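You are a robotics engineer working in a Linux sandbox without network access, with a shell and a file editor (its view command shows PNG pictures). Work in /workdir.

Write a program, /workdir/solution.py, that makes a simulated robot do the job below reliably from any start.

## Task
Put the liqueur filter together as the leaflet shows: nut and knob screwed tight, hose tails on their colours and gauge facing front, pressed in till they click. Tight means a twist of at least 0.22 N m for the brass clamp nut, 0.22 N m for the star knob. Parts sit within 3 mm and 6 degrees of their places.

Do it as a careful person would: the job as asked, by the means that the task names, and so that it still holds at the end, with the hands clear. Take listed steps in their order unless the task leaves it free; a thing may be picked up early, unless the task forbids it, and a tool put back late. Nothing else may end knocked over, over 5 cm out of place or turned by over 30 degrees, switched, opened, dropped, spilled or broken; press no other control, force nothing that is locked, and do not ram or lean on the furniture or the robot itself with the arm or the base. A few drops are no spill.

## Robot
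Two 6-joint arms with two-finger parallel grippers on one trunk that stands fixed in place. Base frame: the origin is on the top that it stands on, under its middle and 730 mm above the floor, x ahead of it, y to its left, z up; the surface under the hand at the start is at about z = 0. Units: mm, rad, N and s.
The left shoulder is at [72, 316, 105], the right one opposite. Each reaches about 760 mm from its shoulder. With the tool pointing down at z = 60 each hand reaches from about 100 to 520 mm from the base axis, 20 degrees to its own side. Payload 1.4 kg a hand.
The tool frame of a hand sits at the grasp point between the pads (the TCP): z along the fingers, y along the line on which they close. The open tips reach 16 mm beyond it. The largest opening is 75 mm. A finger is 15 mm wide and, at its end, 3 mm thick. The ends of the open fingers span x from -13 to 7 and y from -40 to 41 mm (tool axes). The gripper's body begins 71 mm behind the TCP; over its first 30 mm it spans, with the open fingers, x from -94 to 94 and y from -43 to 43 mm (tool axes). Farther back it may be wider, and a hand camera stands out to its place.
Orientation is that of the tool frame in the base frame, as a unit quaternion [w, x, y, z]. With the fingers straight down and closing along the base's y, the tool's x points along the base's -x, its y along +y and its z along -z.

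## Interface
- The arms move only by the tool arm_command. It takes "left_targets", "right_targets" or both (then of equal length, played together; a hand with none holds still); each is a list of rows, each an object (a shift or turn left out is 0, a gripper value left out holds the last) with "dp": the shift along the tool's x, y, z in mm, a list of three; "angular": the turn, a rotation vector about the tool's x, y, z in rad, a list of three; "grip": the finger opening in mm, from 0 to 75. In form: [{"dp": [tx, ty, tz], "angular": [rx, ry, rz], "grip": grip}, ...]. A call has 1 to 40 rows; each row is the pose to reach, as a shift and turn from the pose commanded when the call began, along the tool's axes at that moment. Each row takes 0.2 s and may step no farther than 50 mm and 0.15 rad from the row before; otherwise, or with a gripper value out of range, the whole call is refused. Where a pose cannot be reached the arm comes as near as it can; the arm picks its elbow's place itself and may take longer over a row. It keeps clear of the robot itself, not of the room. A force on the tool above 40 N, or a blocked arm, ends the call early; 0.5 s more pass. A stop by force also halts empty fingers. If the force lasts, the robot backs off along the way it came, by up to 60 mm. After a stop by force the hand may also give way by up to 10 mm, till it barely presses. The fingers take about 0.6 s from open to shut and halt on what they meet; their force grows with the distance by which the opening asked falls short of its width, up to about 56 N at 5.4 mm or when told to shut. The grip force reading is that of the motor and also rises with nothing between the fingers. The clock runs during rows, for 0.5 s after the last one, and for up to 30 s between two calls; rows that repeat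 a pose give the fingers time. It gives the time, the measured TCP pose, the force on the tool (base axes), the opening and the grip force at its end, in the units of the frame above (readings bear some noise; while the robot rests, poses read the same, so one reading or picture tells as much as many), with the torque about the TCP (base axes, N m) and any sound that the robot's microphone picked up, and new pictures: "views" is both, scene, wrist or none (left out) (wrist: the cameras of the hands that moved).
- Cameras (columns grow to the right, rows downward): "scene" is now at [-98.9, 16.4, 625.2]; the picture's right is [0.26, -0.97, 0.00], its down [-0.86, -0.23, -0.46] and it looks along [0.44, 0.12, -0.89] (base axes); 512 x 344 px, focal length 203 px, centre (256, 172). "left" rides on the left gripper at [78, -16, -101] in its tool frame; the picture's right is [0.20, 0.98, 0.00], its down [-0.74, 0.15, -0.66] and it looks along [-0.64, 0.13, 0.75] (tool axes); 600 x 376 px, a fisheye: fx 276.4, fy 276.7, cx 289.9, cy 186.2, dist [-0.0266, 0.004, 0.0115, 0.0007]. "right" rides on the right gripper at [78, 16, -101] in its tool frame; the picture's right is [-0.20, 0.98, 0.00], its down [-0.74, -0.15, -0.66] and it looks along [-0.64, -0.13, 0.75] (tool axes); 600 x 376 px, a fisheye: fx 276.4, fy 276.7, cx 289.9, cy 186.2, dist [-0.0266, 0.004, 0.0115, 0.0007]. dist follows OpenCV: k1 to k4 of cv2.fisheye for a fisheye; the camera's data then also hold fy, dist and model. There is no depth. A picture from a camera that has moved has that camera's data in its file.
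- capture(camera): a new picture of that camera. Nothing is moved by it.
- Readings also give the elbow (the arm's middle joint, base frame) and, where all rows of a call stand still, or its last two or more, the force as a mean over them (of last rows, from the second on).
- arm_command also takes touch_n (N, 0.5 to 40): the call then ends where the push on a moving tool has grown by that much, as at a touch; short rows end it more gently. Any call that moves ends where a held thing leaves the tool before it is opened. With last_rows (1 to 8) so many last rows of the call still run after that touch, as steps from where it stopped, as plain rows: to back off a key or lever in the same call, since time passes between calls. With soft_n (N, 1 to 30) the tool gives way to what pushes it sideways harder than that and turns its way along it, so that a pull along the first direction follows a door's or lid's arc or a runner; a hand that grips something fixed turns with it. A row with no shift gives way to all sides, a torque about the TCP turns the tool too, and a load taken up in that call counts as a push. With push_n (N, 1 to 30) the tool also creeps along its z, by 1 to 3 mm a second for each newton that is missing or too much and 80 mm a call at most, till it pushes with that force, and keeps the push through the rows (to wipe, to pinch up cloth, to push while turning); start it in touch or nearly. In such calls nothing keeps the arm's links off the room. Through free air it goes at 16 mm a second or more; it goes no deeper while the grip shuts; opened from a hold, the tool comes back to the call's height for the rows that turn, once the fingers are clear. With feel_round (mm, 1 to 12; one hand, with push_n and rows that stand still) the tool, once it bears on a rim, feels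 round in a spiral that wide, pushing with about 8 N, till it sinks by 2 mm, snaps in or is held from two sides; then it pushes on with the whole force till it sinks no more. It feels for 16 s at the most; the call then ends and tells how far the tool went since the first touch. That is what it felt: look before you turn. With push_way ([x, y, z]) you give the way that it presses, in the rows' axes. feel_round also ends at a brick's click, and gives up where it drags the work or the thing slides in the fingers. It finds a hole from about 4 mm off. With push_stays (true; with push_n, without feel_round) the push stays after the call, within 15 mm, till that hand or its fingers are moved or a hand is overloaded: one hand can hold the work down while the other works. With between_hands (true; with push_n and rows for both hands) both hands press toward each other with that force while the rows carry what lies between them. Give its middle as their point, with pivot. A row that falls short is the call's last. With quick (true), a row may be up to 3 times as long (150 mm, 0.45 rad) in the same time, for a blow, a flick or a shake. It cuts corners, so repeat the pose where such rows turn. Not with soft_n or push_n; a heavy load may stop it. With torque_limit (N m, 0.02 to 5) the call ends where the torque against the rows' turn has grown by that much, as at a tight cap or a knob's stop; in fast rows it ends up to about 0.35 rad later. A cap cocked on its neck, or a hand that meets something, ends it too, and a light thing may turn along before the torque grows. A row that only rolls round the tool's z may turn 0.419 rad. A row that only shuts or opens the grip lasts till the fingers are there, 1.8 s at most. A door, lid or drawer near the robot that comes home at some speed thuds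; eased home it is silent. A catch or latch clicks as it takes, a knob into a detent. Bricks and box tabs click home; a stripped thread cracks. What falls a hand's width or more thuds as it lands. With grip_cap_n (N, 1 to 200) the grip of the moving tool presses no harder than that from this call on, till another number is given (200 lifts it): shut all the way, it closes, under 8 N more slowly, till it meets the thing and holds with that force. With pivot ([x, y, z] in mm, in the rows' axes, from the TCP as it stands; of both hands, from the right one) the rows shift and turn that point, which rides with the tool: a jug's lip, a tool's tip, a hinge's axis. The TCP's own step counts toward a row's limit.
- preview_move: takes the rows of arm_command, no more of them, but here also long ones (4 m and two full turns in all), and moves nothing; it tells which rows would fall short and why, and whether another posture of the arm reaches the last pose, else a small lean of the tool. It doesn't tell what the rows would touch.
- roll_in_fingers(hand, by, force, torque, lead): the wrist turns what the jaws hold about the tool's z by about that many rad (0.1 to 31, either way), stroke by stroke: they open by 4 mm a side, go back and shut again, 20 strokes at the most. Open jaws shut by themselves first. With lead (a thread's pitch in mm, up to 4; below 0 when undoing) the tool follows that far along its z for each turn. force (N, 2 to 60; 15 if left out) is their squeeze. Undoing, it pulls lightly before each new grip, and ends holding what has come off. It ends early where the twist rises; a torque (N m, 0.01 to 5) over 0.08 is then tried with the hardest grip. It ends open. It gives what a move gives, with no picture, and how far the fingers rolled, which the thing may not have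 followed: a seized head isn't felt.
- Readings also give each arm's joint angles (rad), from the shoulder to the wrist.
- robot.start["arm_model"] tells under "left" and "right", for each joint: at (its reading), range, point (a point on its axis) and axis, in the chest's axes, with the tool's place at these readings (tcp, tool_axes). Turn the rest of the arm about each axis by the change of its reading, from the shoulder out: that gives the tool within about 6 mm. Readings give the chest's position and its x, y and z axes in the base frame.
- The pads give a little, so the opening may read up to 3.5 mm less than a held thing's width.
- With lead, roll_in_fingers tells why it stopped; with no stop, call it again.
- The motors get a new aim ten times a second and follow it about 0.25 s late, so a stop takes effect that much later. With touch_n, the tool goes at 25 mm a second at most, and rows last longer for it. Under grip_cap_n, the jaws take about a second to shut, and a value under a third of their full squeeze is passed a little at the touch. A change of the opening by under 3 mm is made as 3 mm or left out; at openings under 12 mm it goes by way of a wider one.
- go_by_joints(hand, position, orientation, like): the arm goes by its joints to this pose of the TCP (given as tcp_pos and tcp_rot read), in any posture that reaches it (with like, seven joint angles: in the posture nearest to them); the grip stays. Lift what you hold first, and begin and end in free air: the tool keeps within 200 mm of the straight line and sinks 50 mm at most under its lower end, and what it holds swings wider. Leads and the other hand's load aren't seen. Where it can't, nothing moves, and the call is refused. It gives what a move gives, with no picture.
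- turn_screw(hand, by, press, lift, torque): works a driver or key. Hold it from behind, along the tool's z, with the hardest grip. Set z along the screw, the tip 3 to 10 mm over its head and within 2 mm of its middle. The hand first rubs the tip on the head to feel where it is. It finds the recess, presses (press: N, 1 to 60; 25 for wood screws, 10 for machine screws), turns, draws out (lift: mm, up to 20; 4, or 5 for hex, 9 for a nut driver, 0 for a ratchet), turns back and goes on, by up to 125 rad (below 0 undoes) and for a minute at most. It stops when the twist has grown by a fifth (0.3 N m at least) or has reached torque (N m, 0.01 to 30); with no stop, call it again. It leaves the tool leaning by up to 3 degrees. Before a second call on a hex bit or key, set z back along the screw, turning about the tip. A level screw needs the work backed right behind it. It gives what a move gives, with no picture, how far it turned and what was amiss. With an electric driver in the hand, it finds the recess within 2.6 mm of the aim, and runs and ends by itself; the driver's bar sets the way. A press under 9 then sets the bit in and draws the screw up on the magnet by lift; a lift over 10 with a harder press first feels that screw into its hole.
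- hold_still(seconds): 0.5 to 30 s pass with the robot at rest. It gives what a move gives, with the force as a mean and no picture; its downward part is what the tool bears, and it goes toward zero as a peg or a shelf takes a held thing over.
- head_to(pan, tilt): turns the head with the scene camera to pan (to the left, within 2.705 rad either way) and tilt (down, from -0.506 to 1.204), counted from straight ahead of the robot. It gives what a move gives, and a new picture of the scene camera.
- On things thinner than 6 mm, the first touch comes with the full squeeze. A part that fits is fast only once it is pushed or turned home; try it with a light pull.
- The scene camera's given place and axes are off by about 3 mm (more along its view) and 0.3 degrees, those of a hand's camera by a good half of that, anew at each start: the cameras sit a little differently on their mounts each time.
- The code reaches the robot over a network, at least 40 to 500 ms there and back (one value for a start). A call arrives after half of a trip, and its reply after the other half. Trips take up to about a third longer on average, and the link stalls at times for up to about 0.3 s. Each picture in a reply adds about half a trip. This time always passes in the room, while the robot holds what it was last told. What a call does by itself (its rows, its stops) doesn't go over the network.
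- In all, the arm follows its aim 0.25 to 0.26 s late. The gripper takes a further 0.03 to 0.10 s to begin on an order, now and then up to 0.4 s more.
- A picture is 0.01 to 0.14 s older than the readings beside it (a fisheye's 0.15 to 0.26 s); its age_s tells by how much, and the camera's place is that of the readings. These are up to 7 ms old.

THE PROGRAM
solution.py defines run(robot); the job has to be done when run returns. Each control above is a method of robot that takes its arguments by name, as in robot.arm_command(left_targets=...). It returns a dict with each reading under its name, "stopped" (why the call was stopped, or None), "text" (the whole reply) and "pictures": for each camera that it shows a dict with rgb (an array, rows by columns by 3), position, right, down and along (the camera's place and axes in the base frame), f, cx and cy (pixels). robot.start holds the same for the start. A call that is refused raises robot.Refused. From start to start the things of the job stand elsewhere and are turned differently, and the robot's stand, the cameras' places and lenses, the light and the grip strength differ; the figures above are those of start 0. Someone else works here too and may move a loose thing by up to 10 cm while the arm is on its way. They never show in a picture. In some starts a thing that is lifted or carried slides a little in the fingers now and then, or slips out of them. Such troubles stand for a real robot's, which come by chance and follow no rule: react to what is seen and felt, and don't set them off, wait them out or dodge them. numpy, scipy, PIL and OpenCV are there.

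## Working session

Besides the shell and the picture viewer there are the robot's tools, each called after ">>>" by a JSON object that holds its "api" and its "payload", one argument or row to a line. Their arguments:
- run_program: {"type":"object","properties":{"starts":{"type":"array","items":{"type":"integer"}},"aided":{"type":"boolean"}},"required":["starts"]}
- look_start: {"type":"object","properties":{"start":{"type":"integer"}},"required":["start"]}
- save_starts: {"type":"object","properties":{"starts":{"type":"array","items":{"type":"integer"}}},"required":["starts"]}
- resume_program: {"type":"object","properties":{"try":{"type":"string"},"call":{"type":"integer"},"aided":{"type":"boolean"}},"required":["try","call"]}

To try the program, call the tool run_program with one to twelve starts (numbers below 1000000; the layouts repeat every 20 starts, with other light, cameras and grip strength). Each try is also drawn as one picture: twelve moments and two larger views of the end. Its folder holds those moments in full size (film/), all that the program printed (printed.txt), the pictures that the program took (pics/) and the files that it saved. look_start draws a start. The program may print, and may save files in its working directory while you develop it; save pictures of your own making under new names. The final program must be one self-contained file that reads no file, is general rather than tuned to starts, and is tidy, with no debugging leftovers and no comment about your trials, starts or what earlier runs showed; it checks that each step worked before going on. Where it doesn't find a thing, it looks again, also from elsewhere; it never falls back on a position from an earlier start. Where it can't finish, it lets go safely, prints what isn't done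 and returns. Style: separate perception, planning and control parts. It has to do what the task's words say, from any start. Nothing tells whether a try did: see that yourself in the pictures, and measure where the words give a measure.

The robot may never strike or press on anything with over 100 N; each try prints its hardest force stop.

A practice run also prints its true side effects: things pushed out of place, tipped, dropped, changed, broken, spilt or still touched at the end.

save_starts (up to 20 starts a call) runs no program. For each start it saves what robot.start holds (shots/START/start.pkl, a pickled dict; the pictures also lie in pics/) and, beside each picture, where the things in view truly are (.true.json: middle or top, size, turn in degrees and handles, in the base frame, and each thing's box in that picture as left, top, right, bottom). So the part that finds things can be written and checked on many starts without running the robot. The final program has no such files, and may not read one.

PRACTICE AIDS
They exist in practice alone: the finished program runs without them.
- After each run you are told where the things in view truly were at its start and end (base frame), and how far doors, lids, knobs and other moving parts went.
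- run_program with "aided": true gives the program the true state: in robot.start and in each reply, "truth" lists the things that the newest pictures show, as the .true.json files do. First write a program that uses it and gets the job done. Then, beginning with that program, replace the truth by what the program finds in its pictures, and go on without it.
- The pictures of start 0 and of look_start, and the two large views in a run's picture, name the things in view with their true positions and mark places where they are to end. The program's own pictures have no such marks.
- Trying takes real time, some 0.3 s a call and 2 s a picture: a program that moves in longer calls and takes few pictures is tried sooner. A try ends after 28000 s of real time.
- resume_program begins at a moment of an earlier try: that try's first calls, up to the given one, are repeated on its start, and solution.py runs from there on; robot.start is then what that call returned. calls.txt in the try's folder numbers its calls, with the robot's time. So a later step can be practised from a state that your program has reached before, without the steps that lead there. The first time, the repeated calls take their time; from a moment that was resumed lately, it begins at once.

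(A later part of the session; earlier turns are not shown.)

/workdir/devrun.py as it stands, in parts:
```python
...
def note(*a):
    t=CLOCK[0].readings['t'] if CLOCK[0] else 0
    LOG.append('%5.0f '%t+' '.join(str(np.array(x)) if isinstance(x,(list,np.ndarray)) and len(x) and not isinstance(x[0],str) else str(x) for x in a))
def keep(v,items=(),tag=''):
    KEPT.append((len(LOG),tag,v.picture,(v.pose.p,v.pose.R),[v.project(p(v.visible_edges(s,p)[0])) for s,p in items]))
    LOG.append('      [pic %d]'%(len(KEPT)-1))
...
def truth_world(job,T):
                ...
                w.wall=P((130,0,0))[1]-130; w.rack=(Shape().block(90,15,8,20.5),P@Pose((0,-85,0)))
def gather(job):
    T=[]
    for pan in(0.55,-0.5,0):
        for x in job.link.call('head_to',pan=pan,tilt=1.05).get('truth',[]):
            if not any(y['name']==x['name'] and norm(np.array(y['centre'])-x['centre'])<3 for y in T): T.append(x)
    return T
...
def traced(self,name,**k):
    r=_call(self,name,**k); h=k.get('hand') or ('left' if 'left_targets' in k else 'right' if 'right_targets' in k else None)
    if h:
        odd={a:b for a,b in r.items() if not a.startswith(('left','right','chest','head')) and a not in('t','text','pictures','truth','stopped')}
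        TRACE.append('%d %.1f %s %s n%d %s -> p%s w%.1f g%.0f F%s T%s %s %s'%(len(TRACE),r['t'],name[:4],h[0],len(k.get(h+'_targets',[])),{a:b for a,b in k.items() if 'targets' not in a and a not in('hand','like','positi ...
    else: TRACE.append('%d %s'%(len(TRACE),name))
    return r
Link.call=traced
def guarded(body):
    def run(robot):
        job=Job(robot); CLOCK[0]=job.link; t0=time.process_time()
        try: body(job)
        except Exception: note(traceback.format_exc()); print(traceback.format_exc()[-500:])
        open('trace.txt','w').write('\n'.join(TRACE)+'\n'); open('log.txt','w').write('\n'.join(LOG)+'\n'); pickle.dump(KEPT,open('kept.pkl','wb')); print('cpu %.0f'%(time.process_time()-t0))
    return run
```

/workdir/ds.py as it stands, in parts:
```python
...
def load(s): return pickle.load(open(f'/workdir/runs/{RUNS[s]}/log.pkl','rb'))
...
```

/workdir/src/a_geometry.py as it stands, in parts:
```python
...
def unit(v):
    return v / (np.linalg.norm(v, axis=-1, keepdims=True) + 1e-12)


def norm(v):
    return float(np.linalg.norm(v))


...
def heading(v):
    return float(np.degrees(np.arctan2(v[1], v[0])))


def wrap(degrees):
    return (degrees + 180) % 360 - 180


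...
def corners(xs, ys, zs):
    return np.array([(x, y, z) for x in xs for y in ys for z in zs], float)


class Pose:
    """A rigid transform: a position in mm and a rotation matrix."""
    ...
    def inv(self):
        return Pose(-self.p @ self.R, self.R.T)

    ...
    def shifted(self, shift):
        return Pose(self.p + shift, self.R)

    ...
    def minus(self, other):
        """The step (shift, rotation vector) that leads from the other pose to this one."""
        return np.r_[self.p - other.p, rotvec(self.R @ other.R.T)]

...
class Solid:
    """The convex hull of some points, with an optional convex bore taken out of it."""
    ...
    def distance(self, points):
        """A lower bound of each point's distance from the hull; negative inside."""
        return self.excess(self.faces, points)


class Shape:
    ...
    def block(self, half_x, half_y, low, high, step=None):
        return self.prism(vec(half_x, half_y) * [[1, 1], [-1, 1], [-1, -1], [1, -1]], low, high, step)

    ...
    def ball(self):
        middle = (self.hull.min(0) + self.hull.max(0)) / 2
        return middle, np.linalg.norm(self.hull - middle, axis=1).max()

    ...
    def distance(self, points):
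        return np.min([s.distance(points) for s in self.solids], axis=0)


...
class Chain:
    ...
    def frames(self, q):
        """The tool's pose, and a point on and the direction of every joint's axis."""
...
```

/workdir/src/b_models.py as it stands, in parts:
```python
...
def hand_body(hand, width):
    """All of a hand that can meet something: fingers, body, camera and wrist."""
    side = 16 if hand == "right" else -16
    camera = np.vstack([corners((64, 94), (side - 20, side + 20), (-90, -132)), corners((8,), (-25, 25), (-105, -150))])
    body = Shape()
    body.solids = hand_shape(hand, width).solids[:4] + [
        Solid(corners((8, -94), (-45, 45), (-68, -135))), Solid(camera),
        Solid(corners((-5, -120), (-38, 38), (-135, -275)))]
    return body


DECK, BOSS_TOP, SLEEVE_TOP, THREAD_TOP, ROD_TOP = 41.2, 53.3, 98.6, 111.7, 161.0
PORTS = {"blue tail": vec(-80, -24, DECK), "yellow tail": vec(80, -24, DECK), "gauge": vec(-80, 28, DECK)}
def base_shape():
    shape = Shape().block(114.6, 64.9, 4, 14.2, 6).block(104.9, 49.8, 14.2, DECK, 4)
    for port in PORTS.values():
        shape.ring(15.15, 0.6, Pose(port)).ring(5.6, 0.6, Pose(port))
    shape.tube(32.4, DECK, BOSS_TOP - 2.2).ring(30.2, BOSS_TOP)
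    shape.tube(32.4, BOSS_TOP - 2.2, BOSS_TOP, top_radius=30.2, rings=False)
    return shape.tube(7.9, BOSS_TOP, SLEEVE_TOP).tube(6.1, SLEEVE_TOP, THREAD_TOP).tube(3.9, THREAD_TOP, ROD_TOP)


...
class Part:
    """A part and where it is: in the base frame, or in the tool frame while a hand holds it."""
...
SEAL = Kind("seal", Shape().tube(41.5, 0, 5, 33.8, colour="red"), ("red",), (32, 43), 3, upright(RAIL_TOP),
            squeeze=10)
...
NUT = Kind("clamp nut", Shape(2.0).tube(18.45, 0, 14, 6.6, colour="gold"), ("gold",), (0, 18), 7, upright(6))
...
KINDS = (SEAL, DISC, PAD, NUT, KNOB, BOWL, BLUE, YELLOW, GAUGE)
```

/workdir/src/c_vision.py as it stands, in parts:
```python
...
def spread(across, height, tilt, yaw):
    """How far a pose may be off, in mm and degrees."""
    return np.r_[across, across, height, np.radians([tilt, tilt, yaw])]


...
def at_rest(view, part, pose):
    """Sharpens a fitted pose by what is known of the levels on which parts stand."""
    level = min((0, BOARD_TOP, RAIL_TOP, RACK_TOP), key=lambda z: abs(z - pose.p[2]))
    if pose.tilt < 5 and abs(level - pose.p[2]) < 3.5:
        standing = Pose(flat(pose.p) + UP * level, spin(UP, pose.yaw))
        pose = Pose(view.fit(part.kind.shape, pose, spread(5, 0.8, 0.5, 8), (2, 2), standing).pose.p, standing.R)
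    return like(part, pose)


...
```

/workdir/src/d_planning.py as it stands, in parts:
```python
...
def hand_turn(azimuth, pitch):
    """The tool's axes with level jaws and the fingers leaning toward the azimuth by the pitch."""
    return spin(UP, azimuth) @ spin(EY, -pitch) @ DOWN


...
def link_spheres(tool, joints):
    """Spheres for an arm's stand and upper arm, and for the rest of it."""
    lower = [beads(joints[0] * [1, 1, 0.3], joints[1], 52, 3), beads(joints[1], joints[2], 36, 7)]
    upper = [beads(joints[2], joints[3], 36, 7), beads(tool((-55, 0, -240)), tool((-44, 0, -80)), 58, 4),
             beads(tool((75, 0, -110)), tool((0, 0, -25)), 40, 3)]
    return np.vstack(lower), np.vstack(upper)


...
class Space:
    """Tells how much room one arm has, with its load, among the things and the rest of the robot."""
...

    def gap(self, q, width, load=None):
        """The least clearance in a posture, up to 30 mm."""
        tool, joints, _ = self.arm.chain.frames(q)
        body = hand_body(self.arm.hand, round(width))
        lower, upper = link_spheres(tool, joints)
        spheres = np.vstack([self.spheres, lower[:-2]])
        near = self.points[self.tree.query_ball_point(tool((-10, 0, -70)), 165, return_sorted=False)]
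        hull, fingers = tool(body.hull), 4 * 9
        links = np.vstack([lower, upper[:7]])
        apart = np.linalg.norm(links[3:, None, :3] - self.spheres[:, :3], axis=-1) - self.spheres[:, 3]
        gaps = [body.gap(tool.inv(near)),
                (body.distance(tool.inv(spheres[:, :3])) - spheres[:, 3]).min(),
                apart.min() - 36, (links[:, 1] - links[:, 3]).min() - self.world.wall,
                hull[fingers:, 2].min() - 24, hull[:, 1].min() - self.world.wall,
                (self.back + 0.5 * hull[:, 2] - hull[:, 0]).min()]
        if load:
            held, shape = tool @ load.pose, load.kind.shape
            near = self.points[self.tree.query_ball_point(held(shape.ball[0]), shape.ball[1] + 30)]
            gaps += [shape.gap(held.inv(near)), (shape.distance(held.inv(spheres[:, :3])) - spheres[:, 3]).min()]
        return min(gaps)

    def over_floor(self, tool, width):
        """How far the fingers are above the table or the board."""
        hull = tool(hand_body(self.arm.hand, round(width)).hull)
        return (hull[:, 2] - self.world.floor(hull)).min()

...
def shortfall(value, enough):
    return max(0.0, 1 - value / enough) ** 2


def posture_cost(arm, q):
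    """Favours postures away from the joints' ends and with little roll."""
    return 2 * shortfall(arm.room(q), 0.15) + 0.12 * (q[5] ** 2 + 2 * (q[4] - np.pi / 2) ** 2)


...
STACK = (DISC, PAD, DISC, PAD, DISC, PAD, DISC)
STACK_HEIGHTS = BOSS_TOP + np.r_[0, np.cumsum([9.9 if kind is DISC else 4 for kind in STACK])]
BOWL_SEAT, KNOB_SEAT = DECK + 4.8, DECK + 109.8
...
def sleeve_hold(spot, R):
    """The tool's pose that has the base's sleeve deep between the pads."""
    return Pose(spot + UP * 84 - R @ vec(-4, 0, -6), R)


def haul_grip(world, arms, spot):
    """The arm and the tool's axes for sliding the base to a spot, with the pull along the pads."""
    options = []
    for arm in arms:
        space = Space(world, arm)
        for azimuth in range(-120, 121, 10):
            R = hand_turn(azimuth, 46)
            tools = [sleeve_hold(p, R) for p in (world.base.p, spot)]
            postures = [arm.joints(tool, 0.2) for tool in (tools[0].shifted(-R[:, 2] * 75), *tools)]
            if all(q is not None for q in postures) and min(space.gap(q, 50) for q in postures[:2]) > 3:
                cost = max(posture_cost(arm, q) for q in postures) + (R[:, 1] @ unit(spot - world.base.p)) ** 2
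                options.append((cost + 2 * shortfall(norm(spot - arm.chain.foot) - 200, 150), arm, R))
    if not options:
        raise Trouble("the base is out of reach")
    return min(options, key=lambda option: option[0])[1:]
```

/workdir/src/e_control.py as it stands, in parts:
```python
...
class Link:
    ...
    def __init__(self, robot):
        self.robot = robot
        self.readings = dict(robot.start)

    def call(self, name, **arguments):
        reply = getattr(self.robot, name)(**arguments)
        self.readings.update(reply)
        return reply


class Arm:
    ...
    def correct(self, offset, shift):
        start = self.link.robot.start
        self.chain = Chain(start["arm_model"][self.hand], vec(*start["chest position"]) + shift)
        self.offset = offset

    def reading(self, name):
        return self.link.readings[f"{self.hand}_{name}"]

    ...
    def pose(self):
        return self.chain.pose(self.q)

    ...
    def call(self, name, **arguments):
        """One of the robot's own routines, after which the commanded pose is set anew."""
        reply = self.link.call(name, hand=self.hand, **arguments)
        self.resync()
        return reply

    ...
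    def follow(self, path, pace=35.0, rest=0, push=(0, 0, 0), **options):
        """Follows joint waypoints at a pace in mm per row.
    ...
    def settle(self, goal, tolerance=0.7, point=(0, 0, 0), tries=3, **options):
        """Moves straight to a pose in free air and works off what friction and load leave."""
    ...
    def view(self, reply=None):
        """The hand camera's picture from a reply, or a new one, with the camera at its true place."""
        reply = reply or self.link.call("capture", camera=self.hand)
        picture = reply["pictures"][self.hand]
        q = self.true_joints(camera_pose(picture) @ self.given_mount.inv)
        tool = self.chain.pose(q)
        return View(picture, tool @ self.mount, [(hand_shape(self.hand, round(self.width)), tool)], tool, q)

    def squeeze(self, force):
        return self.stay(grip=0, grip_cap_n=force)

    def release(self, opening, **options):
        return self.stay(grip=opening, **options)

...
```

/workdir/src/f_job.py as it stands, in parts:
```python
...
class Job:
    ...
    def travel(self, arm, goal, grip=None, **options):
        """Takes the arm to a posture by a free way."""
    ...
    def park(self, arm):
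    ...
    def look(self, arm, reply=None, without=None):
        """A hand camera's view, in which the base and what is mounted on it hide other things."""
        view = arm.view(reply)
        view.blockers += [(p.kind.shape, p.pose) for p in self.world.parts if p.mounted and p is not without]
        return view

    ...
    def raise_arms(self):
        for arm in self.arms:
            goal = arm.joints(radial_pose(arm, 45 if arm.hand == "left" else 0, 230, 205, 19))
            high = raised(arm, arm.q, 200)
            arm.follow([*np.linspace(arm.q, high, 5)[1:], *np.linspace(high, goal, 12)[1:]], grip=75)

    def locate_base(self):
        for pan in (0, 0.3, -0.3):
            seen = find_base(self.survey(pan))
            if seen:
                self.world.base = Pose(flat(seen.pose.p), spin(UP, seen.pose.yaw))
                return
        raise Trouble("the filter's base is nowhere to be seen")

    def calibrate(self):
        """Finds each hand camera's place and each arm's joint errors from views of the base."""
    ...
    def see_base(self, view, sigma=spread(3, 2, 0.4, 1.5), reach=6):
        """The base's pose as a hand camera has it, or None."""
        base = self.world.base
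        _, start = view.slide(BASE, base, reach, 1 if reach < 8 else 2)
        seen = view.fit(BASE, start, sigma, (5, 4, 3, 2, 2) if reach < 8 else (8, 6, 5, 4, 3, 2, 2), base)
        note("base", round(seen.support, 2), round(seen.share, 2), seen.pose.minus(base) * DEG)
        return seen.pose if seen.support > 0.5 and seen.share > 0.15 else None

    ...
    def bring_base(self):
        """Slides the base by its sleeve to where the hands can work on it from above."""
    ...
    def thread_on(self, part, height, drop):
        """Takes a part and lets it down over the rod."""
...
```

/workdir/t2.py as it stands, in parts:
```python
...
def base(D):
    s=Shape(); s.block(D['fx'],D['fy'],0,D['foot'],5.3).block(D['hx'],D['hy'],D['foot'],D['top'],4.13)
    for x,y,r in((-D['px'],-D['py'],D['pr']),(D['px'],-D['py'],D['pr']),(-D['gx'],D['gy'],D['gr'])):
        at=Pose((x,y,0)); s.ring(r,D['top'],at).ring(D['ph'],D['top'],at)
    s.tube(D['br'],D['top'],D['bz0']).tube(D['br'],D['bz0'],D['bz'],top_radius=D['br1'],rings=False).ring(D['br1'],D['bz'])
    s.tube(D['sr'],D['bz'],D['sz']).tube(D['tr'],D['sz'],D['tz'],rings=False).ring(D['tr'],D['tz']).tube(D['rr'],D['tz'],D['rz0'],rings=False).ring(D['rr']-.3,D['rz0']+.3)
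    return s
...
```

>>> {"api": "run_program", "payload": {
  "starts": [9],
  "aided": true
}}

```text
start 9: the program ran to its end; ended at 455 s after 211 calls; force stops 0; side effects: none; picture: runs/016_start9/film.png
truly, at the start (base frame, mm): filter base middle [351.0, -2.0, 81.0], turned -88.0 degrees; drain disc middle [412.0, 420.0, 13.0], turned -80.0 degrees; filter pad middle [313.0, 381.0, 18.0], turned 90.0 degrees; drain disc middle [406.0, 334.0, 13.0], turned 68.0 degrees; filter pad middle [313.0, 291.0, 18.0], turned 90.0 degrees; drain disc middle [389.0, 201.0, 13.0], turned 90.0 degrees; filter pad middle [314.0, 201.0, 18.0], turned 90.0 degrees; drain disc middle [112.0, 418.0, 5.0], turned -10.0 degrees; bowl seal middle [383.0, -219.0, 19.0], turned 90.0 degrees; filter bowl middle [454.0, -325.0, 60.0], turned 15.0 degrees; brass clamp nut middle [223.0, 269.0, 15.0], turned 76.0 degrees; star knob middle [239.0, 201.0, 21.0], turned 90.0 degrees; blue hose tail middle [268.0, -211.0, 33.0], turned -90.0 degrees; yellow hose tail middle [239.0, -297.0, 20.0], turned 92.0 degrees; pressure gauge middle [268.0, -351.0, 44.0], turned -90.0 degrees; bowl board middle [353.0, -281.0, 10.0], turned -90.0 degrees
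truly, at the end (base frame, mm): filter base middle [180.0, -15.0, 81.0], turned -79.0 degrees; drain disc middle [180.0, -16.0, 85.0], turned -169.0 degrees; filter pad middle [179.0, -15.0, 64.0], turned 11.0 degrees; drain disc middle [180.0, -15.0, 71.0], turned -3.0 degrees; filter pad middle [179.0, -16.0, 78.0], turned 26.0 degrees; drain disc middle [180.0, -15.0, 57.0], turned 50.0 degrees; filter pad middle [180.0, -16.0, 92.0], turned 44.0 degrees; drain disc middle [112.0, 418.0, 5.0], turned -10.0 degrees; bowl seal middle [179.0, -15.0, 43.0], turned 67.0 degrees; filter bowl middle [453.0, -325.0, 60.0], turned 15.0 degrees; brass clamp nut middle [223.0, 269.0, 15.0], turned 76.0 degrees; star knob middle [239.0, 201.0, 21.0], turned 90.0 degrees; blue hose tail middle [267.0, -211.0, 33.0], turned -90.0 degrees; yellow hose tail middle [235.0, -298.0, 20.0], turned -177.0 degrees; pressure gauge middle [267.0, -351.0, 44.0], turned -90.0 degrees; bowl board middle [352.0, -281.0, 10.0], turned -90.0 degrees
^
  File "solution.py", line 8, in run
    for k,h in zip(STACK,STACK_HEIGHTS): job.thread_on(one(k),h,max(SLEEVE_TOP+2-h,4))
                                                       ~~~^^^
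  File "solution.py", line 6, in one
    def one(k): return min((p for p in job.world.parts if p.kind is k and not p.mounted),key=lambda p:p.pose.p[0])
                       ~~~^^^^^^^^^^^^^^^^^^^^^^^^^^^^^^^^^^^^^^^^^^^^^^^^^^^^^^^^^^^^^^^^^^^^^^^^^^^^^^^^^^^^^^^^
ValueError: min() iterable argument is empty

cpu 26
```

```bash
cd /workdir; for d in runs/016*; do echo $d; grep -v -e pic -e cal -e errors $d/log.txt | cut -c1-150 | head -75; done
```

```text
runs/016_start9
   45 spot [353.1  -3.2   0. ] -87.82367080261959 [163.1 -13.2   0. ] 33.82618386920138
   51 base 0.77 0.85 [ 0.2 -0.9  0.2  0.   0.1  0.2]
   60 haul [-14.   -0.7   0. ] [11.2  3.3 -3.6 -0.  -1.9  2.3] 15.7 [18.1 -0.7 -0.3]
   63 haul [-17.3  -1.7   0. ] [ 6.1  2.7 -4.2  0.  -1.1  1.6] 15.4 [18.8  2.1  0.2]
   66 hauled [240.1  -6.6  80.7] 15.4
   76 spot [252.4  -5.1   0. ] -83.20035416104916 [162.4 -15.1   0. ] 5.959839442783558
   85 base 0.77 0.86 [-0.4 -3.7  0.2 -0.   0.4  0.1]
   94 hauled [235.3  -8.8  82.7] 15.7
  104 spot [238.2  -5.3   0. ] -82.22157209377241 [168.2 -15.3   0. ] 4.264767729569759
  113 base 0.79 0.86 [-0.2 -3.8  0.3 -0.1  0.5  0.1]
  123 hauled [208.4  -9.   83. ] 15.7
  133 spot [212.7  -6.7   0. ] -80.4644444865024 [172.7 -16.7   0. ] 1.9924466346550183
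  141 base 0.69 0.85 [ 1.6  0.1  1.6  0.1 -0.2 -0.4]
  152 haul [-13.6  -3.2   0. ] [ 9.2  6.2 -1.1  1.7 -1.  -2. ] 15.4 [15.1  5.9 -0.3]
  154 haul [-16.4  -5.    0. ] [ 1.8  3.  -1.1  0.8  0.3 -0.7] 15.4 [14.9  5.3 -0.3]
  156 hauled [179.3 -15.5  84.5] 15.4
  166 spot [180.6 -14.8   0. ] -78.46889111596994 [170.6 -24.8   0. ] 0.17432497613413003
  166 plan seal left 1.63 (42, -90)
  176 see seal 0.95 0.93 1.0 [ 4.2 -1.4  3.4 -0.3 -0.  -0.1]
  176 colour 0.9633990302681923
  183 at [ 1.4  0.1 -1.   0.2 -0.1  0. ]
  185 width 6.2 43.4
  187 load 0.83 0.8 [-0.6 -0.2  2.5  0.1 -0.5 -0.1]
  187 placing 16.0 0.64
  193 load 0.86 0.8 [-0.3  0.2  0.3 -0.2  0.   0.2]
  193 base 0.79 0.44 [ 1.3 -2.6  2.2  0.   0.3 -0.1]
  196 down 129 [ 0.3 -1.   0.2] [ 0.3 -2.   0.8]
  199 down 107 [-0.5 -0.4 -0.6] [ 0.3 -1.7  1.4]
  202 down 60 [-0.8  1.8 -4. ] [-0.4  0.7 -0.9]
  206 down 16 [ 0.6  0.7 -1.9] [-0.1  0.2 -0.7]
  210 placed 0.59 1.0 [-0.3 -0.7  1.4 -0.2  0.2 -0.1]
  210 plan drain disc left 0.77 (35, 8.5)
  216 see drain disc 0.9 0.92 1.0 [ 2.1 -0.   0.7  0.2 -0.1  0. ]
  216 colour 0.8876987099647522
  224 at [-0.4 -1.2  0.4 -0.  -0.  -0.3]
  226 width 52.9 26.7
  228 load 0.87 0.79 [-2.3  0.2  1.1 -0.6 -0.   0.4]
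  228 placing 8.600000000000001 0.34
  236 load 0.82 0.79 [-0.4  0.2  0.8  0.   0.  -0. ]
  236 base 0.79 0.45 [-0.2 -0.2  1.1 -0.   0.4 -0.1]
  238 down 117 [ 0.4 -0.9 -0.1] [-0.8  1.3 -3.8]
  241 down 95 [-0.6  0.   0.2] [-0.1  1.2  0.2]
  245 down 48 [ 0.4  0.4 -0.9] [-0.5 -0.9  0.9]
  248 down 9 [ 1.4 -0.6  0.5] [ 1.5 -2.1  0.8]
  252 placed 0.65 1.0 [ 1.  -1.   0.8 -0.5  0.3  0.1]
  252 plan filter pad left 0.62 (35, 3)
  260 see filter pad 0.0 0.89 1.0 [ 0.2  0.7  2.2  0.6  0.4 -0. ]
  260 colour 0.038220648260903545
  267 at [ 0.   0.7 -0.5 -0.2  0.   0.1]
  270 width 54.8 6.2
  272 load 0.81 0.86 [ 2.1 -0.2  0.6 -0.7  0.5  0.5]
  272 placing 4.1555555555555586 0.17
  280 load 0.83 0.86 [-0.2  0.2  0.1 -0.4 -0.5  0.3]
  280 base 0.8 0.35 [ 0.1  0.2  1.3 -0.1  0.3 -0. ]
  282 down 107 [0.2 0.2 0.2] [-2.2  1.8 -2.1]
  285 down 85 [-0.3  0.2  0.6] [-0.7 -0.9  1.5]
  288 down 38 [0.8 0.2 0.1] [0.5 0.6 1. ]
  292 down 4 [-0.6 -0.4  1.9] [-3.2  4.8  6. ]
  296 placed 0.73 0.69 [ 0.1  0.4  1.3 -0.   0.3 -0. ]
  296 plan drain disc left 0.43 (35, 8.5)
  302 see drain disc 0.89 0.91 1.0 [ 1.9  0.5  1.7 -0.3 -0.6 -0. ]
  302 colour 0.8716716011986136
  310 at [-0.1 -0.2 -0.3  0.2  0.   0.3]
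  312 width 54.8 26.5
  314 load 0.8 0.86 [ 2.  -0.1 -2.4 -0.1  0.3  0.1]
  314 placing 0.0 0.0
  322 load 0.79 0.85 [-0.6  0.3  1.  -0.1 -0.3  0.1]
  322 base 0.8 0.34 [ 0.1 -0.1  1.5 -0.1  0.2 -0. ]
  325 down 103 [-0.4 -0.  -0.9] [ 0.1 -1.2 -0.8]
  328 down 81 [ 0.  -0.3 -0.3] [ 1.4 -1.6  1.1]
  332 down 34 [-0.1  0.5 -1.5] [-0.9  2.  -0.3]
  335 down 0 [ 1.4 -0.8  0.5] [ 0.5 -2.5  0.7]
  339 placed 0.72 0.74 [ 0.7 -0.6  1.3 -0.3  0.4  0. ]
  339 plan filter pad left 0.33 (28, 3)
  345 see filter pad 0.0 0.85 1.0 [ 1.6  0.   1.6  0.4 -0.1 -0. ]
```

```bash
cd /workdir; grep -n -e reach -e stopp runs/016_start9/trace.txt | cut -c1-520 | head -5; grep "push\|haul" runs/016_start9/trace.txt | head -2; tail -n 48 runs/016_start9/log.txt | grep -e down -e placed -e " at " -e load | cut -c1-120 | head -24
```

```text
  390 at [ 0.7  0.   0.  -0.1 -0.4  0.2]
  394 load 0.78 0.88 [ 1.1 -0.1 -1.9 -0.6  0.6  0.2]
  402 load 0.84 0.85 [-0.2 -0.   0.5  0.4 -0.1 -0.1]
  404 down 89 [ 0.5 -0.3  0.7] [-0.7  2.2 -2.9]
  407 down 67 [ 0.1  0.3 -0.3] [ 0.2  0.8 -2.4]
  411 down 20 [0.5 0.3 0.1] [-1.5  0.4  0.1]
  414 down 0 [ 0.4 -0.5  0.9] [ 1.2 -0.4  2.3]
  418 placed 0.79 0.72 [ 0.5 -0.1  0.9  0.1  1.1 -0. ]
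  429 at [ 0.   0.3 -0.4  0.3  0.2 -0.2]
  434 load 0.84 0.87 [ 1.9  0.3  0.7 -0.3  0.1  0.1]
  440 load 0.88 0.87 [-0.   0.1  0.  -0.1 -0.   0.1]
  442 down 79 [ 0.2 -0.  -1. ] [ 0.9 -2.4  1.4]
  445 down 57 [ 0.6  1.5 -0.9] [-0.6  3.2 -2.2]
  449 down 11 [-0.3  1.  -0.7] [ 0.6 -0.1 -1.7]
  451 down 0 [ 0.6 -0.7  2.2] [-0.3 -0.5  2.8]
  455 placed 0.82 0.84 [ 0.4 -0.1  1.4 -0.3  0.6 -0. ]
```

```bash
cd /workdir; sed -n 18,26p runs/016_start9/trace.txt | cut -c1-620; grep -c "{'[a-z ]*'" runs/016_start9/trace.txt
```

```text
17 57.6 arm_ l n7  -> p[352.4   2.4  64.9] w15.4 g53 F[10.8  2.8  0.9] T[-0.05, 0.02, -0.08]  
18 60.3 arm_ l n9  -> p[303.2   3.3  64.5] w15.7 g54 F[18.1 -0.7 -0.3] T[-0.13, -0.04, -0.12]  
19 63.0 arm_ l n9  -> p[250.5   3.6  64.7] w15.4 g54 F[18.8  2.1  0.2] T[-0.29, -0.08, -0.06]  
20 64.6 arm_ l n9  -> p[241.4   3.   64.8] w15.4 g54 F[17.8 -0.9  1. ] T[0.26, 0.04, -0.02]  
21 65.7 go_b l n0  -> p[245.5   2.4  66. ] w15.4 g54 F[ 0.1  0.1 -0.2] T[0.07, -0.42, 0.06]  
22 67.2 arm_ l n1  -> p[244.4   2.4  65.4] w59.7 g0 F[ 0.8 -0.5 -0.3] T[-0.01, -0.03, 0.0]  
23 69.5 arm_ l n7  -> p[202.9  11.7 166. ] w59.7 g0 F[ 0.2  0.1 -1.4] T[-0.02, 0.06, 0.01]  
24 74.1 arm_ l n18  -> p[218.5 453.2 201.6] w59.7 g0 F[ 0.8 -0.3 -1.3] T[0.02, -0.03, 0.02]  
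25 head_to
0
```

```bash
cd /workdir; python3 - <<'E'
s=open('src/b_models.py').read()
s=s.replace("41.2, 53.3, 98.6, 111.7, 161.0","40.0, 52.1, 97.4, 110.5, 160.0").replace("block(114.6, 64.9, 4, 14.2, 6).block(104.9, 49.8, 14.2, DECK, 4)","block(114.6, 64.9, 2.8, 13, 6).block(104.9, 49.8, 13, DECK, 4)")
open('src/b_models.py','w').write(s)
s=open('src/c_vision.py').read()
s=s.replace("spread(5, 0.8, 0.5, 8), (2, 2)","spread(5, 1.3, 0.5, 8), (2, 2)")
open('src/c_vision.py','w').write(s)
s=open('src/d_planning.py').read()
s=s.replace("9.9 if kind","10 if kind")
s=s.replace('''    options = []
    for arm in arms:
        space = Space(world, arm)
        for azimuth in range(-120, 121, 10):
            R = hand_turn(azimuth, 46)
            tools = [sleeve_hold(p, R) for p in (world.base.p, spot)]
            postures = [arm.joints(tool, 0.2) for tool in (tools[0].shifted(-R[:, 2] * 75), *tools)]
            if all(q is not None for q in postures) and min(space.gap(q, 50) for q in postures[:2]) > 3:
                cost = max(posture_cost(arm, q) for q in postures) + (R[:, 1] @ unit(spot - world.base.p)) ** 2
                options.append((cost + 2 * shortfall(norm(spot - arm.chain.foot) - 200, 150), arm, R))
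''','''    options, way = [], unit(spot - world.base.p)
    for arm in arms:
        space = Space(world, arm)
        for azimuth in range(-120, 121, 10):
            R = hand_turn(azimuth, 46)
            tools = [sleeve_hold(p, R) for p in (world.base.p, (world.base.p + spot) / 2, spot + way * 35)]
            postures = [arm.joints(tool, 0.2) for tool in (tools[0].shifted(-R[:, 2] * 80), *tools)]
            if all(q is not None for q in postures) and min(space.gap(q, 50) for q in postures[:2]) > 3:
                cost = max(posture_cost(arm, q) for q in postures) + (R[:, 1] @ way) ** 2
                options.append((cost + 4 * shortfall(min(space.self_gap(q, 16) for q in postures), 25), arm, R))
''')
a=s.index("    def gap(self, q, width, load=None):"); b=s.index("    def over_floor")
s=s[:a]+'''    def self_gap(self, q, width, load=None):
        """The least clearance from the rest of the robot and from the room's walls."""
        tool, joints, _ = self.arm.chain.frames(q)
        body = hand_body(self.arm.hand, round(width))
        lower, upper = link_spheres(tool, joints)
        spheres, links, hull = np.vstack([self.spheres, lower[:-2]]), np.vstack([lower[3:], upper[:7]]), tool(body.hull)
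        apart = np.linalg.norm(links[:, None, :3] - self.spheres[:, :3], axis=-1) - self.spheres[:, 3] - links[:, 3:]
        gaps = [body.distance(tool.inv(spheres[:, :3])) - spheres[:, 3], apart,
                links[:, 1] - links[:, 3] - self.world.wall, hull[:, 1] - self.world.wall,
                self.back + 0.5 * hull[:, 2] - hull[:, 0], tool(body.bulk)[:, 2] - 24]
        if load:
            gaps.append(load.kind.shape.distance((tool @ load.pose).inv(spheres[:, :3])) - spheres[:, 3])
        return min(gap.min() for gap in gaps)

    def gap(self, q, width, load=None):
        """The least clearance in a posture, up to 30 mm."""
        tool = self.arm.chain.pose(q)
        near = self.points[self.tree.query_ball_point(tool((-10, 0, -70)), 165, return_sorted=False)]
        gap = min(self.self_gap(q, width, load), hand_body(self.arm.hand, round(width)).gap(tool.inv(near)))
        if load:
            held, shape = tool @ load.pose, load.kind.shape
            near = self.points[self.tree.query_ball_point(held(shape.ball[0]), shape.ball[1] + 30)]
            gap = min(gap, shape.gap(held.inv(near)))
        return gap

'''+s[b:]
open('src/d_planning.py','w').write(s)
s=open('src/b_models.py').read()
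s=s.replace("        Solid(corners((-5, -120), (-38, 38), (-135, -275)))]\n","        Solid(corners((-5, -120), (-38, 38), (-135, -275)))]\n    body.bulk = np.vstack([solid.points for solid in body.solids[4:]])\n")
open('src/b_models.py','w').write(s)
s=open('devrun.py').read()
s=s.replace("if not a.startswith(('left','right','chest','head')) and","if not a.startswith(('left_','right_','chest','head')) and 'allow a turn' not in a and")
s=s.replace("def guarded(body):\n    def run(robot):\n        job=Job(robot);",'''def checkpoint(job,name):
    pk=lambda p:p and (p.kind.name,p.pose,p.mounted); w=job.world
    st={k:v for k,v in job.link.start.items() if k!='truth'}
    pickle.dump((st,{k:v for k,v in job.link.readings.items() if k not in('truth','pictures')},[{k:(pk(v) if k=='load' else v) for k,v in vars(a).items() if k not in('link','other')} for a in job.arms],{**vars(w),'parts':[pk(p) for p in w.parts]}),open(name+'.ck','wb'))
    print('checkpoint',name,'t',job.link.readings['t']); note('checkpoint',name)
def restore(robot,path):
    st,rd,A,W=pickle.load(open(path,'rb')); now=robot.start; up=lambda p:p and Part([k for k in KINDS if k.name==p[0]][0],p[1],p[2])
    class R: start=st
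    job=Job(R); job.link.robot=robot; job.link.readings.update(rd); job.link.readings.update(now)
    for a,d in zip(job.arms,A): vars(a).update(d); a.load=up(a.load)
    vars(job.world).update(W); job.world.parts=[up(p) for p in W['parts']]; return job
def resumed(path): return lambda body: guarded(body,path)
def guarded(body,path=None):
    def run(robot):
        job=restore(robot,path) if path else Job(robot);''')
s=s.replace("def gather(job):\n    T=[]","def gather(job):\n    T=list(job.link.start['truth'])")
open('devrun.py','w').write(s)
s=open('src/e_control.py').read()
s=s.replace("        self.robot = robot\n","        self.robot, self.start = robot, robot.start\n").replace("self.link.robot.start","self.link.start")
open('src/e_control.py','w').write(s)
s=open('src/f_job.py').read()
s=s.replace("self.link.robot.start","self.link.start")
open('src/f_job.py','w').write(s)
E
cat > solution.py <<'E'
import sys; sys.path.insert(0,"/workdir")
from devrun import *
@guarded
def run(job):
    job.raise_arms(); truth_world(job,gather(job)); job.locate_base(); job.calibrate(); job.bring_base()
    def one(k): return min((p for p in job.world.parts if p.kind is k and not p.mounted),key=lambda p:p.pose.p[0])
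    job.thread_on(one(SEAL),DECK,32)
    for k,h in zip(STACK,STACK_HEIGHTS): job.thread_on(one(k),h,max(SLEEVE_TOP+2-h,4))
    checkpoint(job,'stack')
    job.thread_on(one(NUT),STACK_HEIGHTS[-1],8)
    checkpoint(job,'nut')
E
```

```text
(no output)
```

>>> {"api": "run_program", "payload": {
  "starts": [9],
  "aided": true
}}

```text
start 9: the program ran to its end; ended at 459 s after 223 calls; force stops 0; side effects: none; picture: runs/017_start9/film.png
truly, at the start (base frame, mm): filter base middle [351.0, -2.0, 81.0], turned -88.0 degrees; drain disc middle [412.0, 420.0, 13.0], turned -80.0 degrees; filter pad middle [313.0, 381.0, 18.0], turned 90.0 degrees; drain disc middle [406.0, 334.0, 13.0], turned 68.0 degrees; filter pad middle [313.0, 291.0, 18.0], turned 90.0 degrees; drain disc middle [389.0, 201.0, 13.0], turned 90.0 degrees; filter pad middle [314.0, 201.0, 18.0], turned 90.0 degrees; drain disc middle [112.0, 418.0, 5.0], turned -10.0 degrees; bowl seal middle [383.0, -219.0, 19.0], turned 90.0 degrees; filter bowl middle [454.0, -325.0, 60.0], turned 15.0 degrees; brass clamp nut middle [223.0, 269.0, 15.0], turned 76.0 degrees; star knob middle [239.0, 201.0, 21.0], turned 90.0 degrees; blue hose tail middle [268.0, -211.0, 33.0], turned -90.0 degrees; yellow hose tail middle [239.0, -297.0, 20.0], turned 92.0 degrees; pressure gauge middle [268.0, -351.0, 44.0], turned -90.0 degrees; bowl board middle [353.0, -281.0, 10.0], turned -90.0 degrees
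truly, at the end (base frame, mm): filter base middle [169.0, -12.0, 81.0], turned -88.0 degrees; drain disc middle [169.0, -13.0, 99.0], turned -180.0 degrees; filter pad middle [170.0, -13.0, 64.0], turned -4.0 degrees; drain disc middle [169.0, -13.0, 85.0], turned -11.0 degrees; filter pad middle [169.0, -13.0, 78.0], turned 17.0 degrees; drain disc middle [169.0, -12.0, 71.0], turned 40.0 degrees; filter pad middle [169.0, -13.0, 92.0], turned 33.0 degrees; drain disc middle [169.0, -12.0, 57.0], turned 39.0 degrees; bowl seal middle [169.0, -12.0, 43.0], turned 73.0 degrees; filter bowl middle [453.0, -325.0, 60.0], turned 15.0 degrees; brass clamp nut middle [169.0, -12.0, 121.0], turned -6.0 degrees; star knob middle [239.0, 201.0, 21.0], turned 90.0 degrees; blue hose tail middle [267.0, -212.0, 33.0], turned -90.0 degrees; yellow hose tail middle [239.0, -298.0, 20.0], turned 1.0 degrees; pressure gauge middle [267.0, -352.0, 44.0], turned -90.0 degrees; bowl board middle [352.0, -281.0, 10.0], turned -90.0 degrees
checkpoint stack t 419.6
checkpoint nut t 458.2
cpu 22
```

```bash
cd /workdir; d=runs/017_start9; grep -e spot -e haul $d/log.txt | cut -c1-150; tail -n 34 $d/log.txt | cut -c1-150; tail -n 2 $d/calls.txt;  grep -e reach $d/trace.txt | cut -c1-420 | head -3
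```

```text
   45 spot [353.1  -3.1   0. ] -87.92323637492711 [163.1 -13.1   0. ] 34.03490580090566
   61 haul [-14.   -0.9   0. ] [ 5.7  0.9 -3.5  0.9  0.1 -1.8] 15.4 [17.5  0.4 -0.6]
   64 haul [-15.7  -1.2   0. ] [ 1.6 -0.9 -4.9  0.7  0.6 -2.1] 15.4 [17.6  2.1 -0.3]
   67 haul [-16.2  -0.9   0. ] [ 1.5  1.1 -4.9  1.   0.6 -2.3] 15.4 [18.   2.   0.1]
   68 haul [-16.6  -1.2   0. ] [-0.5 -0.3 -4.5  0.3  1.2 -1.6] 15.4 [16.5  2.3 -0.2]
   71 hauled [166.1 -16.8  79. ] 15.4
   80 spot [170.9 -11.6   0. ] -88.12282732535519 [150.9 -11.6   0. ] 0.15409439953632417
  398 load 0.8 0.82 [-0.2  0.  -1.  -0.1 -0.5  0. ]
      [pic 35]
  398 placing 0.0 0.0
  405 load 0.79 0.82 [-0.2  0.1  0.3  0.2 -0.1 -0.1]
      [pic 36]
  405 base 0.74 0.38 [-0.4 -0.   1.  -0.1  0.4  0.2]
      [pic 37]
  408 down 75 [ 1.1 -0.9  0.8] [-0.9  1.7 -0.1]
  409 down 53 [-0.3 -0.1 -0.4] [ 1.1 -2.2  0.9]
  413 down 6 [-0.8  0.7 -0.9] [ 0.7 -3.2  0.8]
  416 down 0 [0.4 0.5 0.2] [-0.6  0.6  1.2]
      [pic 38]
  420 placed 0.82 0.71 [ 1.6  0.3  0.7 -0.2  0.5 -0. ]
      [pic 39]
  420 checkpoint stack
  420 plan clamp nut left 0.15 (20, 9)
  426 see clamp nut 0.93 0.91 1.0 [ 0.6 -1.7  0.5  0.3 -0.3 -0. ]
  426 colour 0.9504628945142031
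  434 at [-1.5  0.9 -0.4 -0.1  0.2 -0. ]
  436 width 35.1 26.1
  438 load 0.87 0.68 [ 0.1 -0.1 -1.4  0.3 -0.5 -0.1]
      [pic 40]
  438 placing 4.0 0.16
  445 load 0.82 0.67 [-0.4  0.1  0.5 -0.1 -0.1  0. ]
      [pic 41]
  445 base 0.79 0.38 [ 0.1  0.1  1.  -0.3  0.5 -0.1]
      [pic 42]
  448 down 65 [ 0.6 -1.7  0.9] [ 0.4 -2.4 -0.8]
  450 down 43 [ 0.1  1.4 -0.8] [ 1.3 -1.7  1.3]
  454 down 4 [-0.5  2.   5.6] [0.3 2.9 9.6]
      [pic 43]
  458 placed 0.42 0.71 [ 1.3 -1.3 -1.8 -5.3 -1.2  0. ]
      [pic 44]
  458 checkpoint nut
222 456.2 s arm_command
223 458.2 s arm_command
```

```bash
cd /workdir; python3 show.py 017s9:38-44 4 380; grep -n " 419.6\| 458.2" runs/017_start9/calls.txt
```

```text
203:203 419.6 s arm_command
223:223 458.2 s arm_command
```

View /workdir/v/a.png

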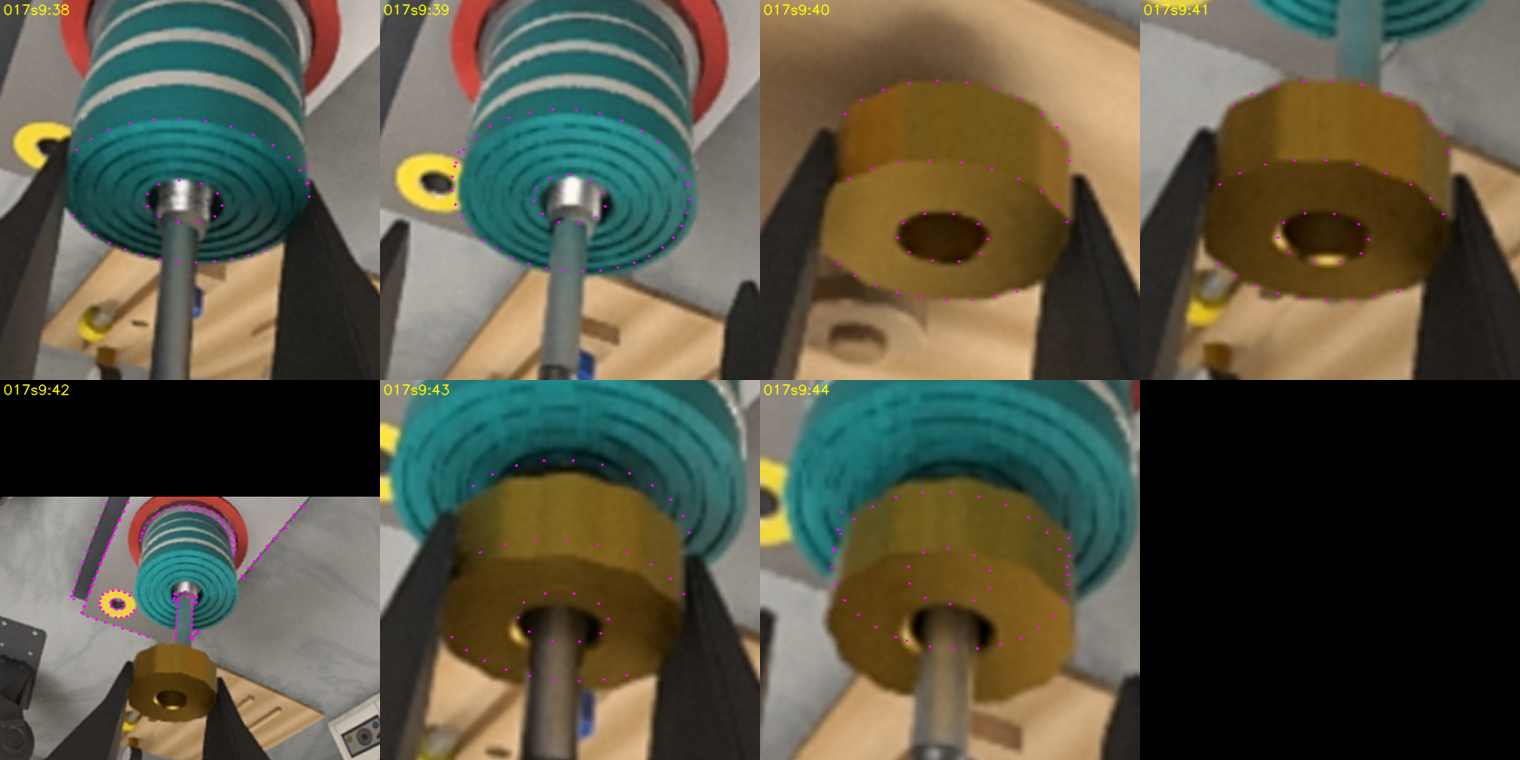

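```bash
cd /workdir; cat > solution.py <<'E'
import sys; sys.path.insert(0,"/workdir")
from devrun import *
def tr(r,n): return [(x['centre'],x['yaw'],x['tilt']) for x in r.get('truth',[]) if x['name']==n]
@resumed('/workdir/runs/017_start9/nut.ck')
def run(job):
    w=job.world; nut=w.parts[-1]; nut.pose=nut.pose.shifted(UP*10)
    arm=min(job.arms,key=lambda a:norm(a.chain.foot-w.base.p)); job.park(arm.other); print(arm.hand,norm(arm.chain.foot-w.base.p))
    az=heading(w.base.p-arm.chain.foot); R=hand_turn(az,0)
    tool=Pose(w.base.p+UP*(114+2+16),R)
    r=job.travel(arm,arm.joints(tool.shifted(UP*20),0),56,rest=1,views='wrist'); v=job.look(arm,r); b=job.see_base(v); keep(v,[(BASE,b)])
    tool=Pose(b(UP*(114+2+16)),R); arm.settle(tool); print(tr(r,'brass clamp nut'))
    for i in range(2):
        r=job.link.call('roll_in_fingers',hand=arm.hand,by=6.28,force=20,torque=0.3,lead=2); print(r['text'][-330:] if i==0 else '')
        c=job.link.call('capture',camera=arm.hand); keep(arm.view(c),[(NUT.shape,nut.pose)]); print(tr(c,'brass clamp nut'),arm.pose.minus(tool)*DEG,arm.q[5],arm.width)
E
```

```text
(no output)
```

>>> {"api": "resume_program", "payload": {
  "try": "017_start9",
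  "call": 223,
  "aided": true
}}

```text
start 9: the program ran to its end; ended at 575 s after 11 calls; force stops 0; side effects: fl nut is still touched; picture: runs/018_start9/film.png
truly, at the start (base frame, mm): filter base middle [351.0, -2.0, 81.0], turned -88.0 degrees; drain disc middle [412.0, 420.0, 13.0], turned -80.0 degrees; filter pad middle [313.0, 381.0, 18.0], turned 90.0 degrees; drain disc middle [406.0, 334.0, 13.0], turned 68.0 degrees; filter pad middle [313.0, 291.0, 18.0], turned 90.0 degrees; drain disc middle [389.0, 201.0, 13.0], turned 90.0 degrees; filter pad middle [314.0, 201.0, 18.0], turned 90.0 degrees; drain disc middle [112.0, 418.0, 5.0], turned -10.0 degrees; bowl seal middle [383.0, -219.0, 19.0], turned 90.0 degrees; filter bowl middle [454.0, -325.0, 60.0], turned 15.0 degrees; brass clamp nut middle [223.0, 269.0, 15.0], turned 76.0 degrees; star knob middle [239.0, 201.0, 21.0], turned 90.0 degrees; blue hose tail middle [268.0, -211.0, 33.0], turned -90.0 degrees; yellow hose tail middle [239.0, -297.0, 20.0], turned 92.0 degrees; pressure gauge middle [268.0, -351.0, 44.0], turned -90.0 degrees; bowl board middle [353.0, -281.0, 10.0], turned -90.0 degrees
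truly, at the end (base frame, mm): filter base middle [169.0, -12.0, 81.0], turned -88.0 degrees; drain disc middle [169.0, -13.0, 99.0], turned -180.0 degrees; filter pad middle [170.0, -13.0, 64.0], turned -3.0 degrees; drain disc middle [169.0, -13.0, 85.0], turned -11.0 degrees; filter pad middle [169.0, -13.0, 78.0], turned 17.0 degrees; drain disc middle [169.0, -12.0, 71.0], turned 40.0 degrees; filter pad middle [169.0, -13.0, 92.0], turned 33.0 degrees; drain disc middle [169.0, -12.0, 57.0], turned 39.0 degrees; bowl seal middle [169.0, -12.0, 43.0], turned 73.0 degrees; brass clamp nut middle [169.0, -12.0, 120.0], turned 94.0 degrees; star knob middle [239.0, 201.0, 21.0], turned 90.0 degrees; blue hose tail middle [267.0, -212.0, 33.0], turned -90.0 degrees; yellow hose tail middle [239.0, -298.0, 20.0], turned 1.0 degrees; pressure gauge middle [267.0, -352.0, 44.0], turned -90.0 degrees; disc board middle [313.0, 291.0, 11.0], turned -90.0 degrees; bowl board middle [352.0, -281.0, 10.0], turned -90.0 degrees
right 299.4339534086602
[([169.0, -12.0, 121.0], -6.0, 0)]
: [-0.03, -0.05, -0.01]
right_grip_width: 74.5
right_grip_force: 0.0
right_joint angles: [1.08, 0.087, 0.0, 1.707, 1.272, 1.566, 1.597]
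right_elbow: [80.0, -262.0, 368.0]
chest position: [0.1, 0.0, 104.9]
chest axes: [[1.0, 0.0, 0.0], [0.0, 1.0, 0.0], [0.0, 0.0, 1.0]]
head pan, tilt: [0.0, 1.049]
fingers rolled: 4.276
strokes: 5
[([169.0, -12.0, 120.0], 113.0, 0)] [  2.2   0.7  -4.6   1.2   0.6 -98.4] 1.562733711905838 74.5

[([169.0, -12.0, 120.0], 94.0, 0)] [  -0.2    1.7  -10.1    0.1    0.1 -107.8] 1.7375967797596585 36.7
cpu 1
```

```bash
cd /workdir; tail -n 6 runs/018_start9/trace.txt | cut -c1-500; python3 show.py 018s9:all 3 380 110
```

```text
5 475.0 arm_ r n1  -> p[163.2  -3.4 134.5] w56.2 g0 F[-1.7 -2.1 -3. ] T[0.03, 0.0, -0.06]  
6 476.1 arm_ r n1  -> p[162.6  -1.5 135.8] w56.2 g0 F[0.4 4.  1.4] T[-0.05, 0.0, 0.02]  
7 540.4 roll r n0 {'by': 6.28, 'force': 20, 'torque': 0.3, 'lead': 2} -> p[168.6  -1.5 133. ] w74.5 g0 F[0.4 2.2 1.7] T[-0.03, -0.05, -0.01]  {'fingers rolled': 4.276, 'strokes': 5}
8 capture
9 573.7 roll r n0 {'by': 6.28, 'force': 20, 'torque': 0.3, 'lead': 2} -> p[166.3  -0.5 127.6] w36.7 g16 F[1.2 2.5 1.3] T[-0.18, 0.09, 0.1] the arm has no room for the strokes {'fingers rolled': 0.349, 'strokes': 3}
10 capture
```

View /workdir/v/a.png

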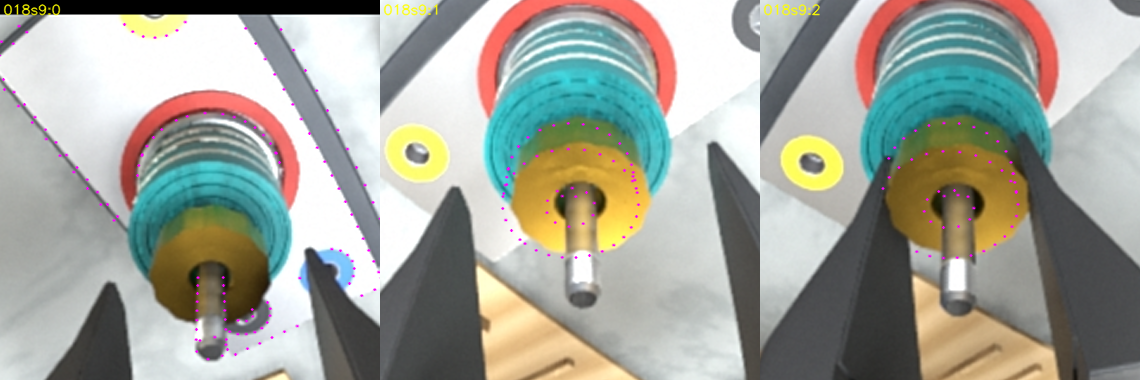

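```bash
cd /workdir; cat > solution.py <<'E'
import sys; sys.path.insert(0,"/workdir")
from devrun import *
def tr(r,n): return [(x['centre'][2],x['yaw'],x['tilt']) for x in r.get('truth',[]) if x['name']==n]
@resumed('/workdir/runs/017_start9/nut.ck')
def run(job):
    w=job.world; nut=w.parts[-1]; nut.pose=nut.pose.shifted(UP*10)
    arm=min(job.arms,key=lambda a:norm(a.chain.foot-w.base.p)); job.park(arm.other)
    az=heading(w.base.p-arm.chain.foot); b=w.base
    def at(a,z=123): return Pose(b(UP*z),hand_turn(az+a,0))
    def arc(a0,a1,z0=123,z1=123): n=int(abs(a1-a0)/5)+1; return [arm.joints(at(a,z),0) for a,z in zip(np.linspace(a0,a1,n+1)[1:],np.linspace(z0,z1,n+1)[1:])]
    r=job.travel(arm,arm.joints(at(0,150),0),56,rest=1,views='wrist'); v=job.look(arm,r); b=job.see_base(v)
    arm.settle(at(0)); a=0
    for i in range(16):
        arm.follow(arc(a,90),40); arm.squeeze(15); t0=arm.reading('wrist_torque')[2]
        r=arm.follow(arc(90,-90,123,121.5),30,torque_limit=0.2,views='wrist'); a=wrap(heading(-arm.pose.R[:,0])-az)
        note(i,round(a),tr(r,'brass clamp nut'),arm.width,t0,r[arm.hand+'_wrist_torque'],r[arm.hand+'_ft_force'],r['stopped'])
        if i==0: print([k for k in r if 'left' not in k and 'right' not in k])
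        arm.release(50)
        if r['stopped'] and i>8: break
    checkpoint(job,'seated')
    arm.follow(arc(a,30),40); arm.squeeze(200)
    for a in np.arange(30,-10,-1.5):
        r=arm.follow([arm.joints(at(a))],100,rest=2,views='wrist'); arm.way=arm.way
        note('step',a,round(wrap(heading(-arm.pose.R[:,0])-az),1),tr(r,'brass clamp nut'),arm.width,r[arm.hand+'_wrist_torque'][2],r[arm.hand+'_ft_force'],r['stopped'],r.get('sound',''))
    arm.release(50)
E
```

```text
(no output)
```

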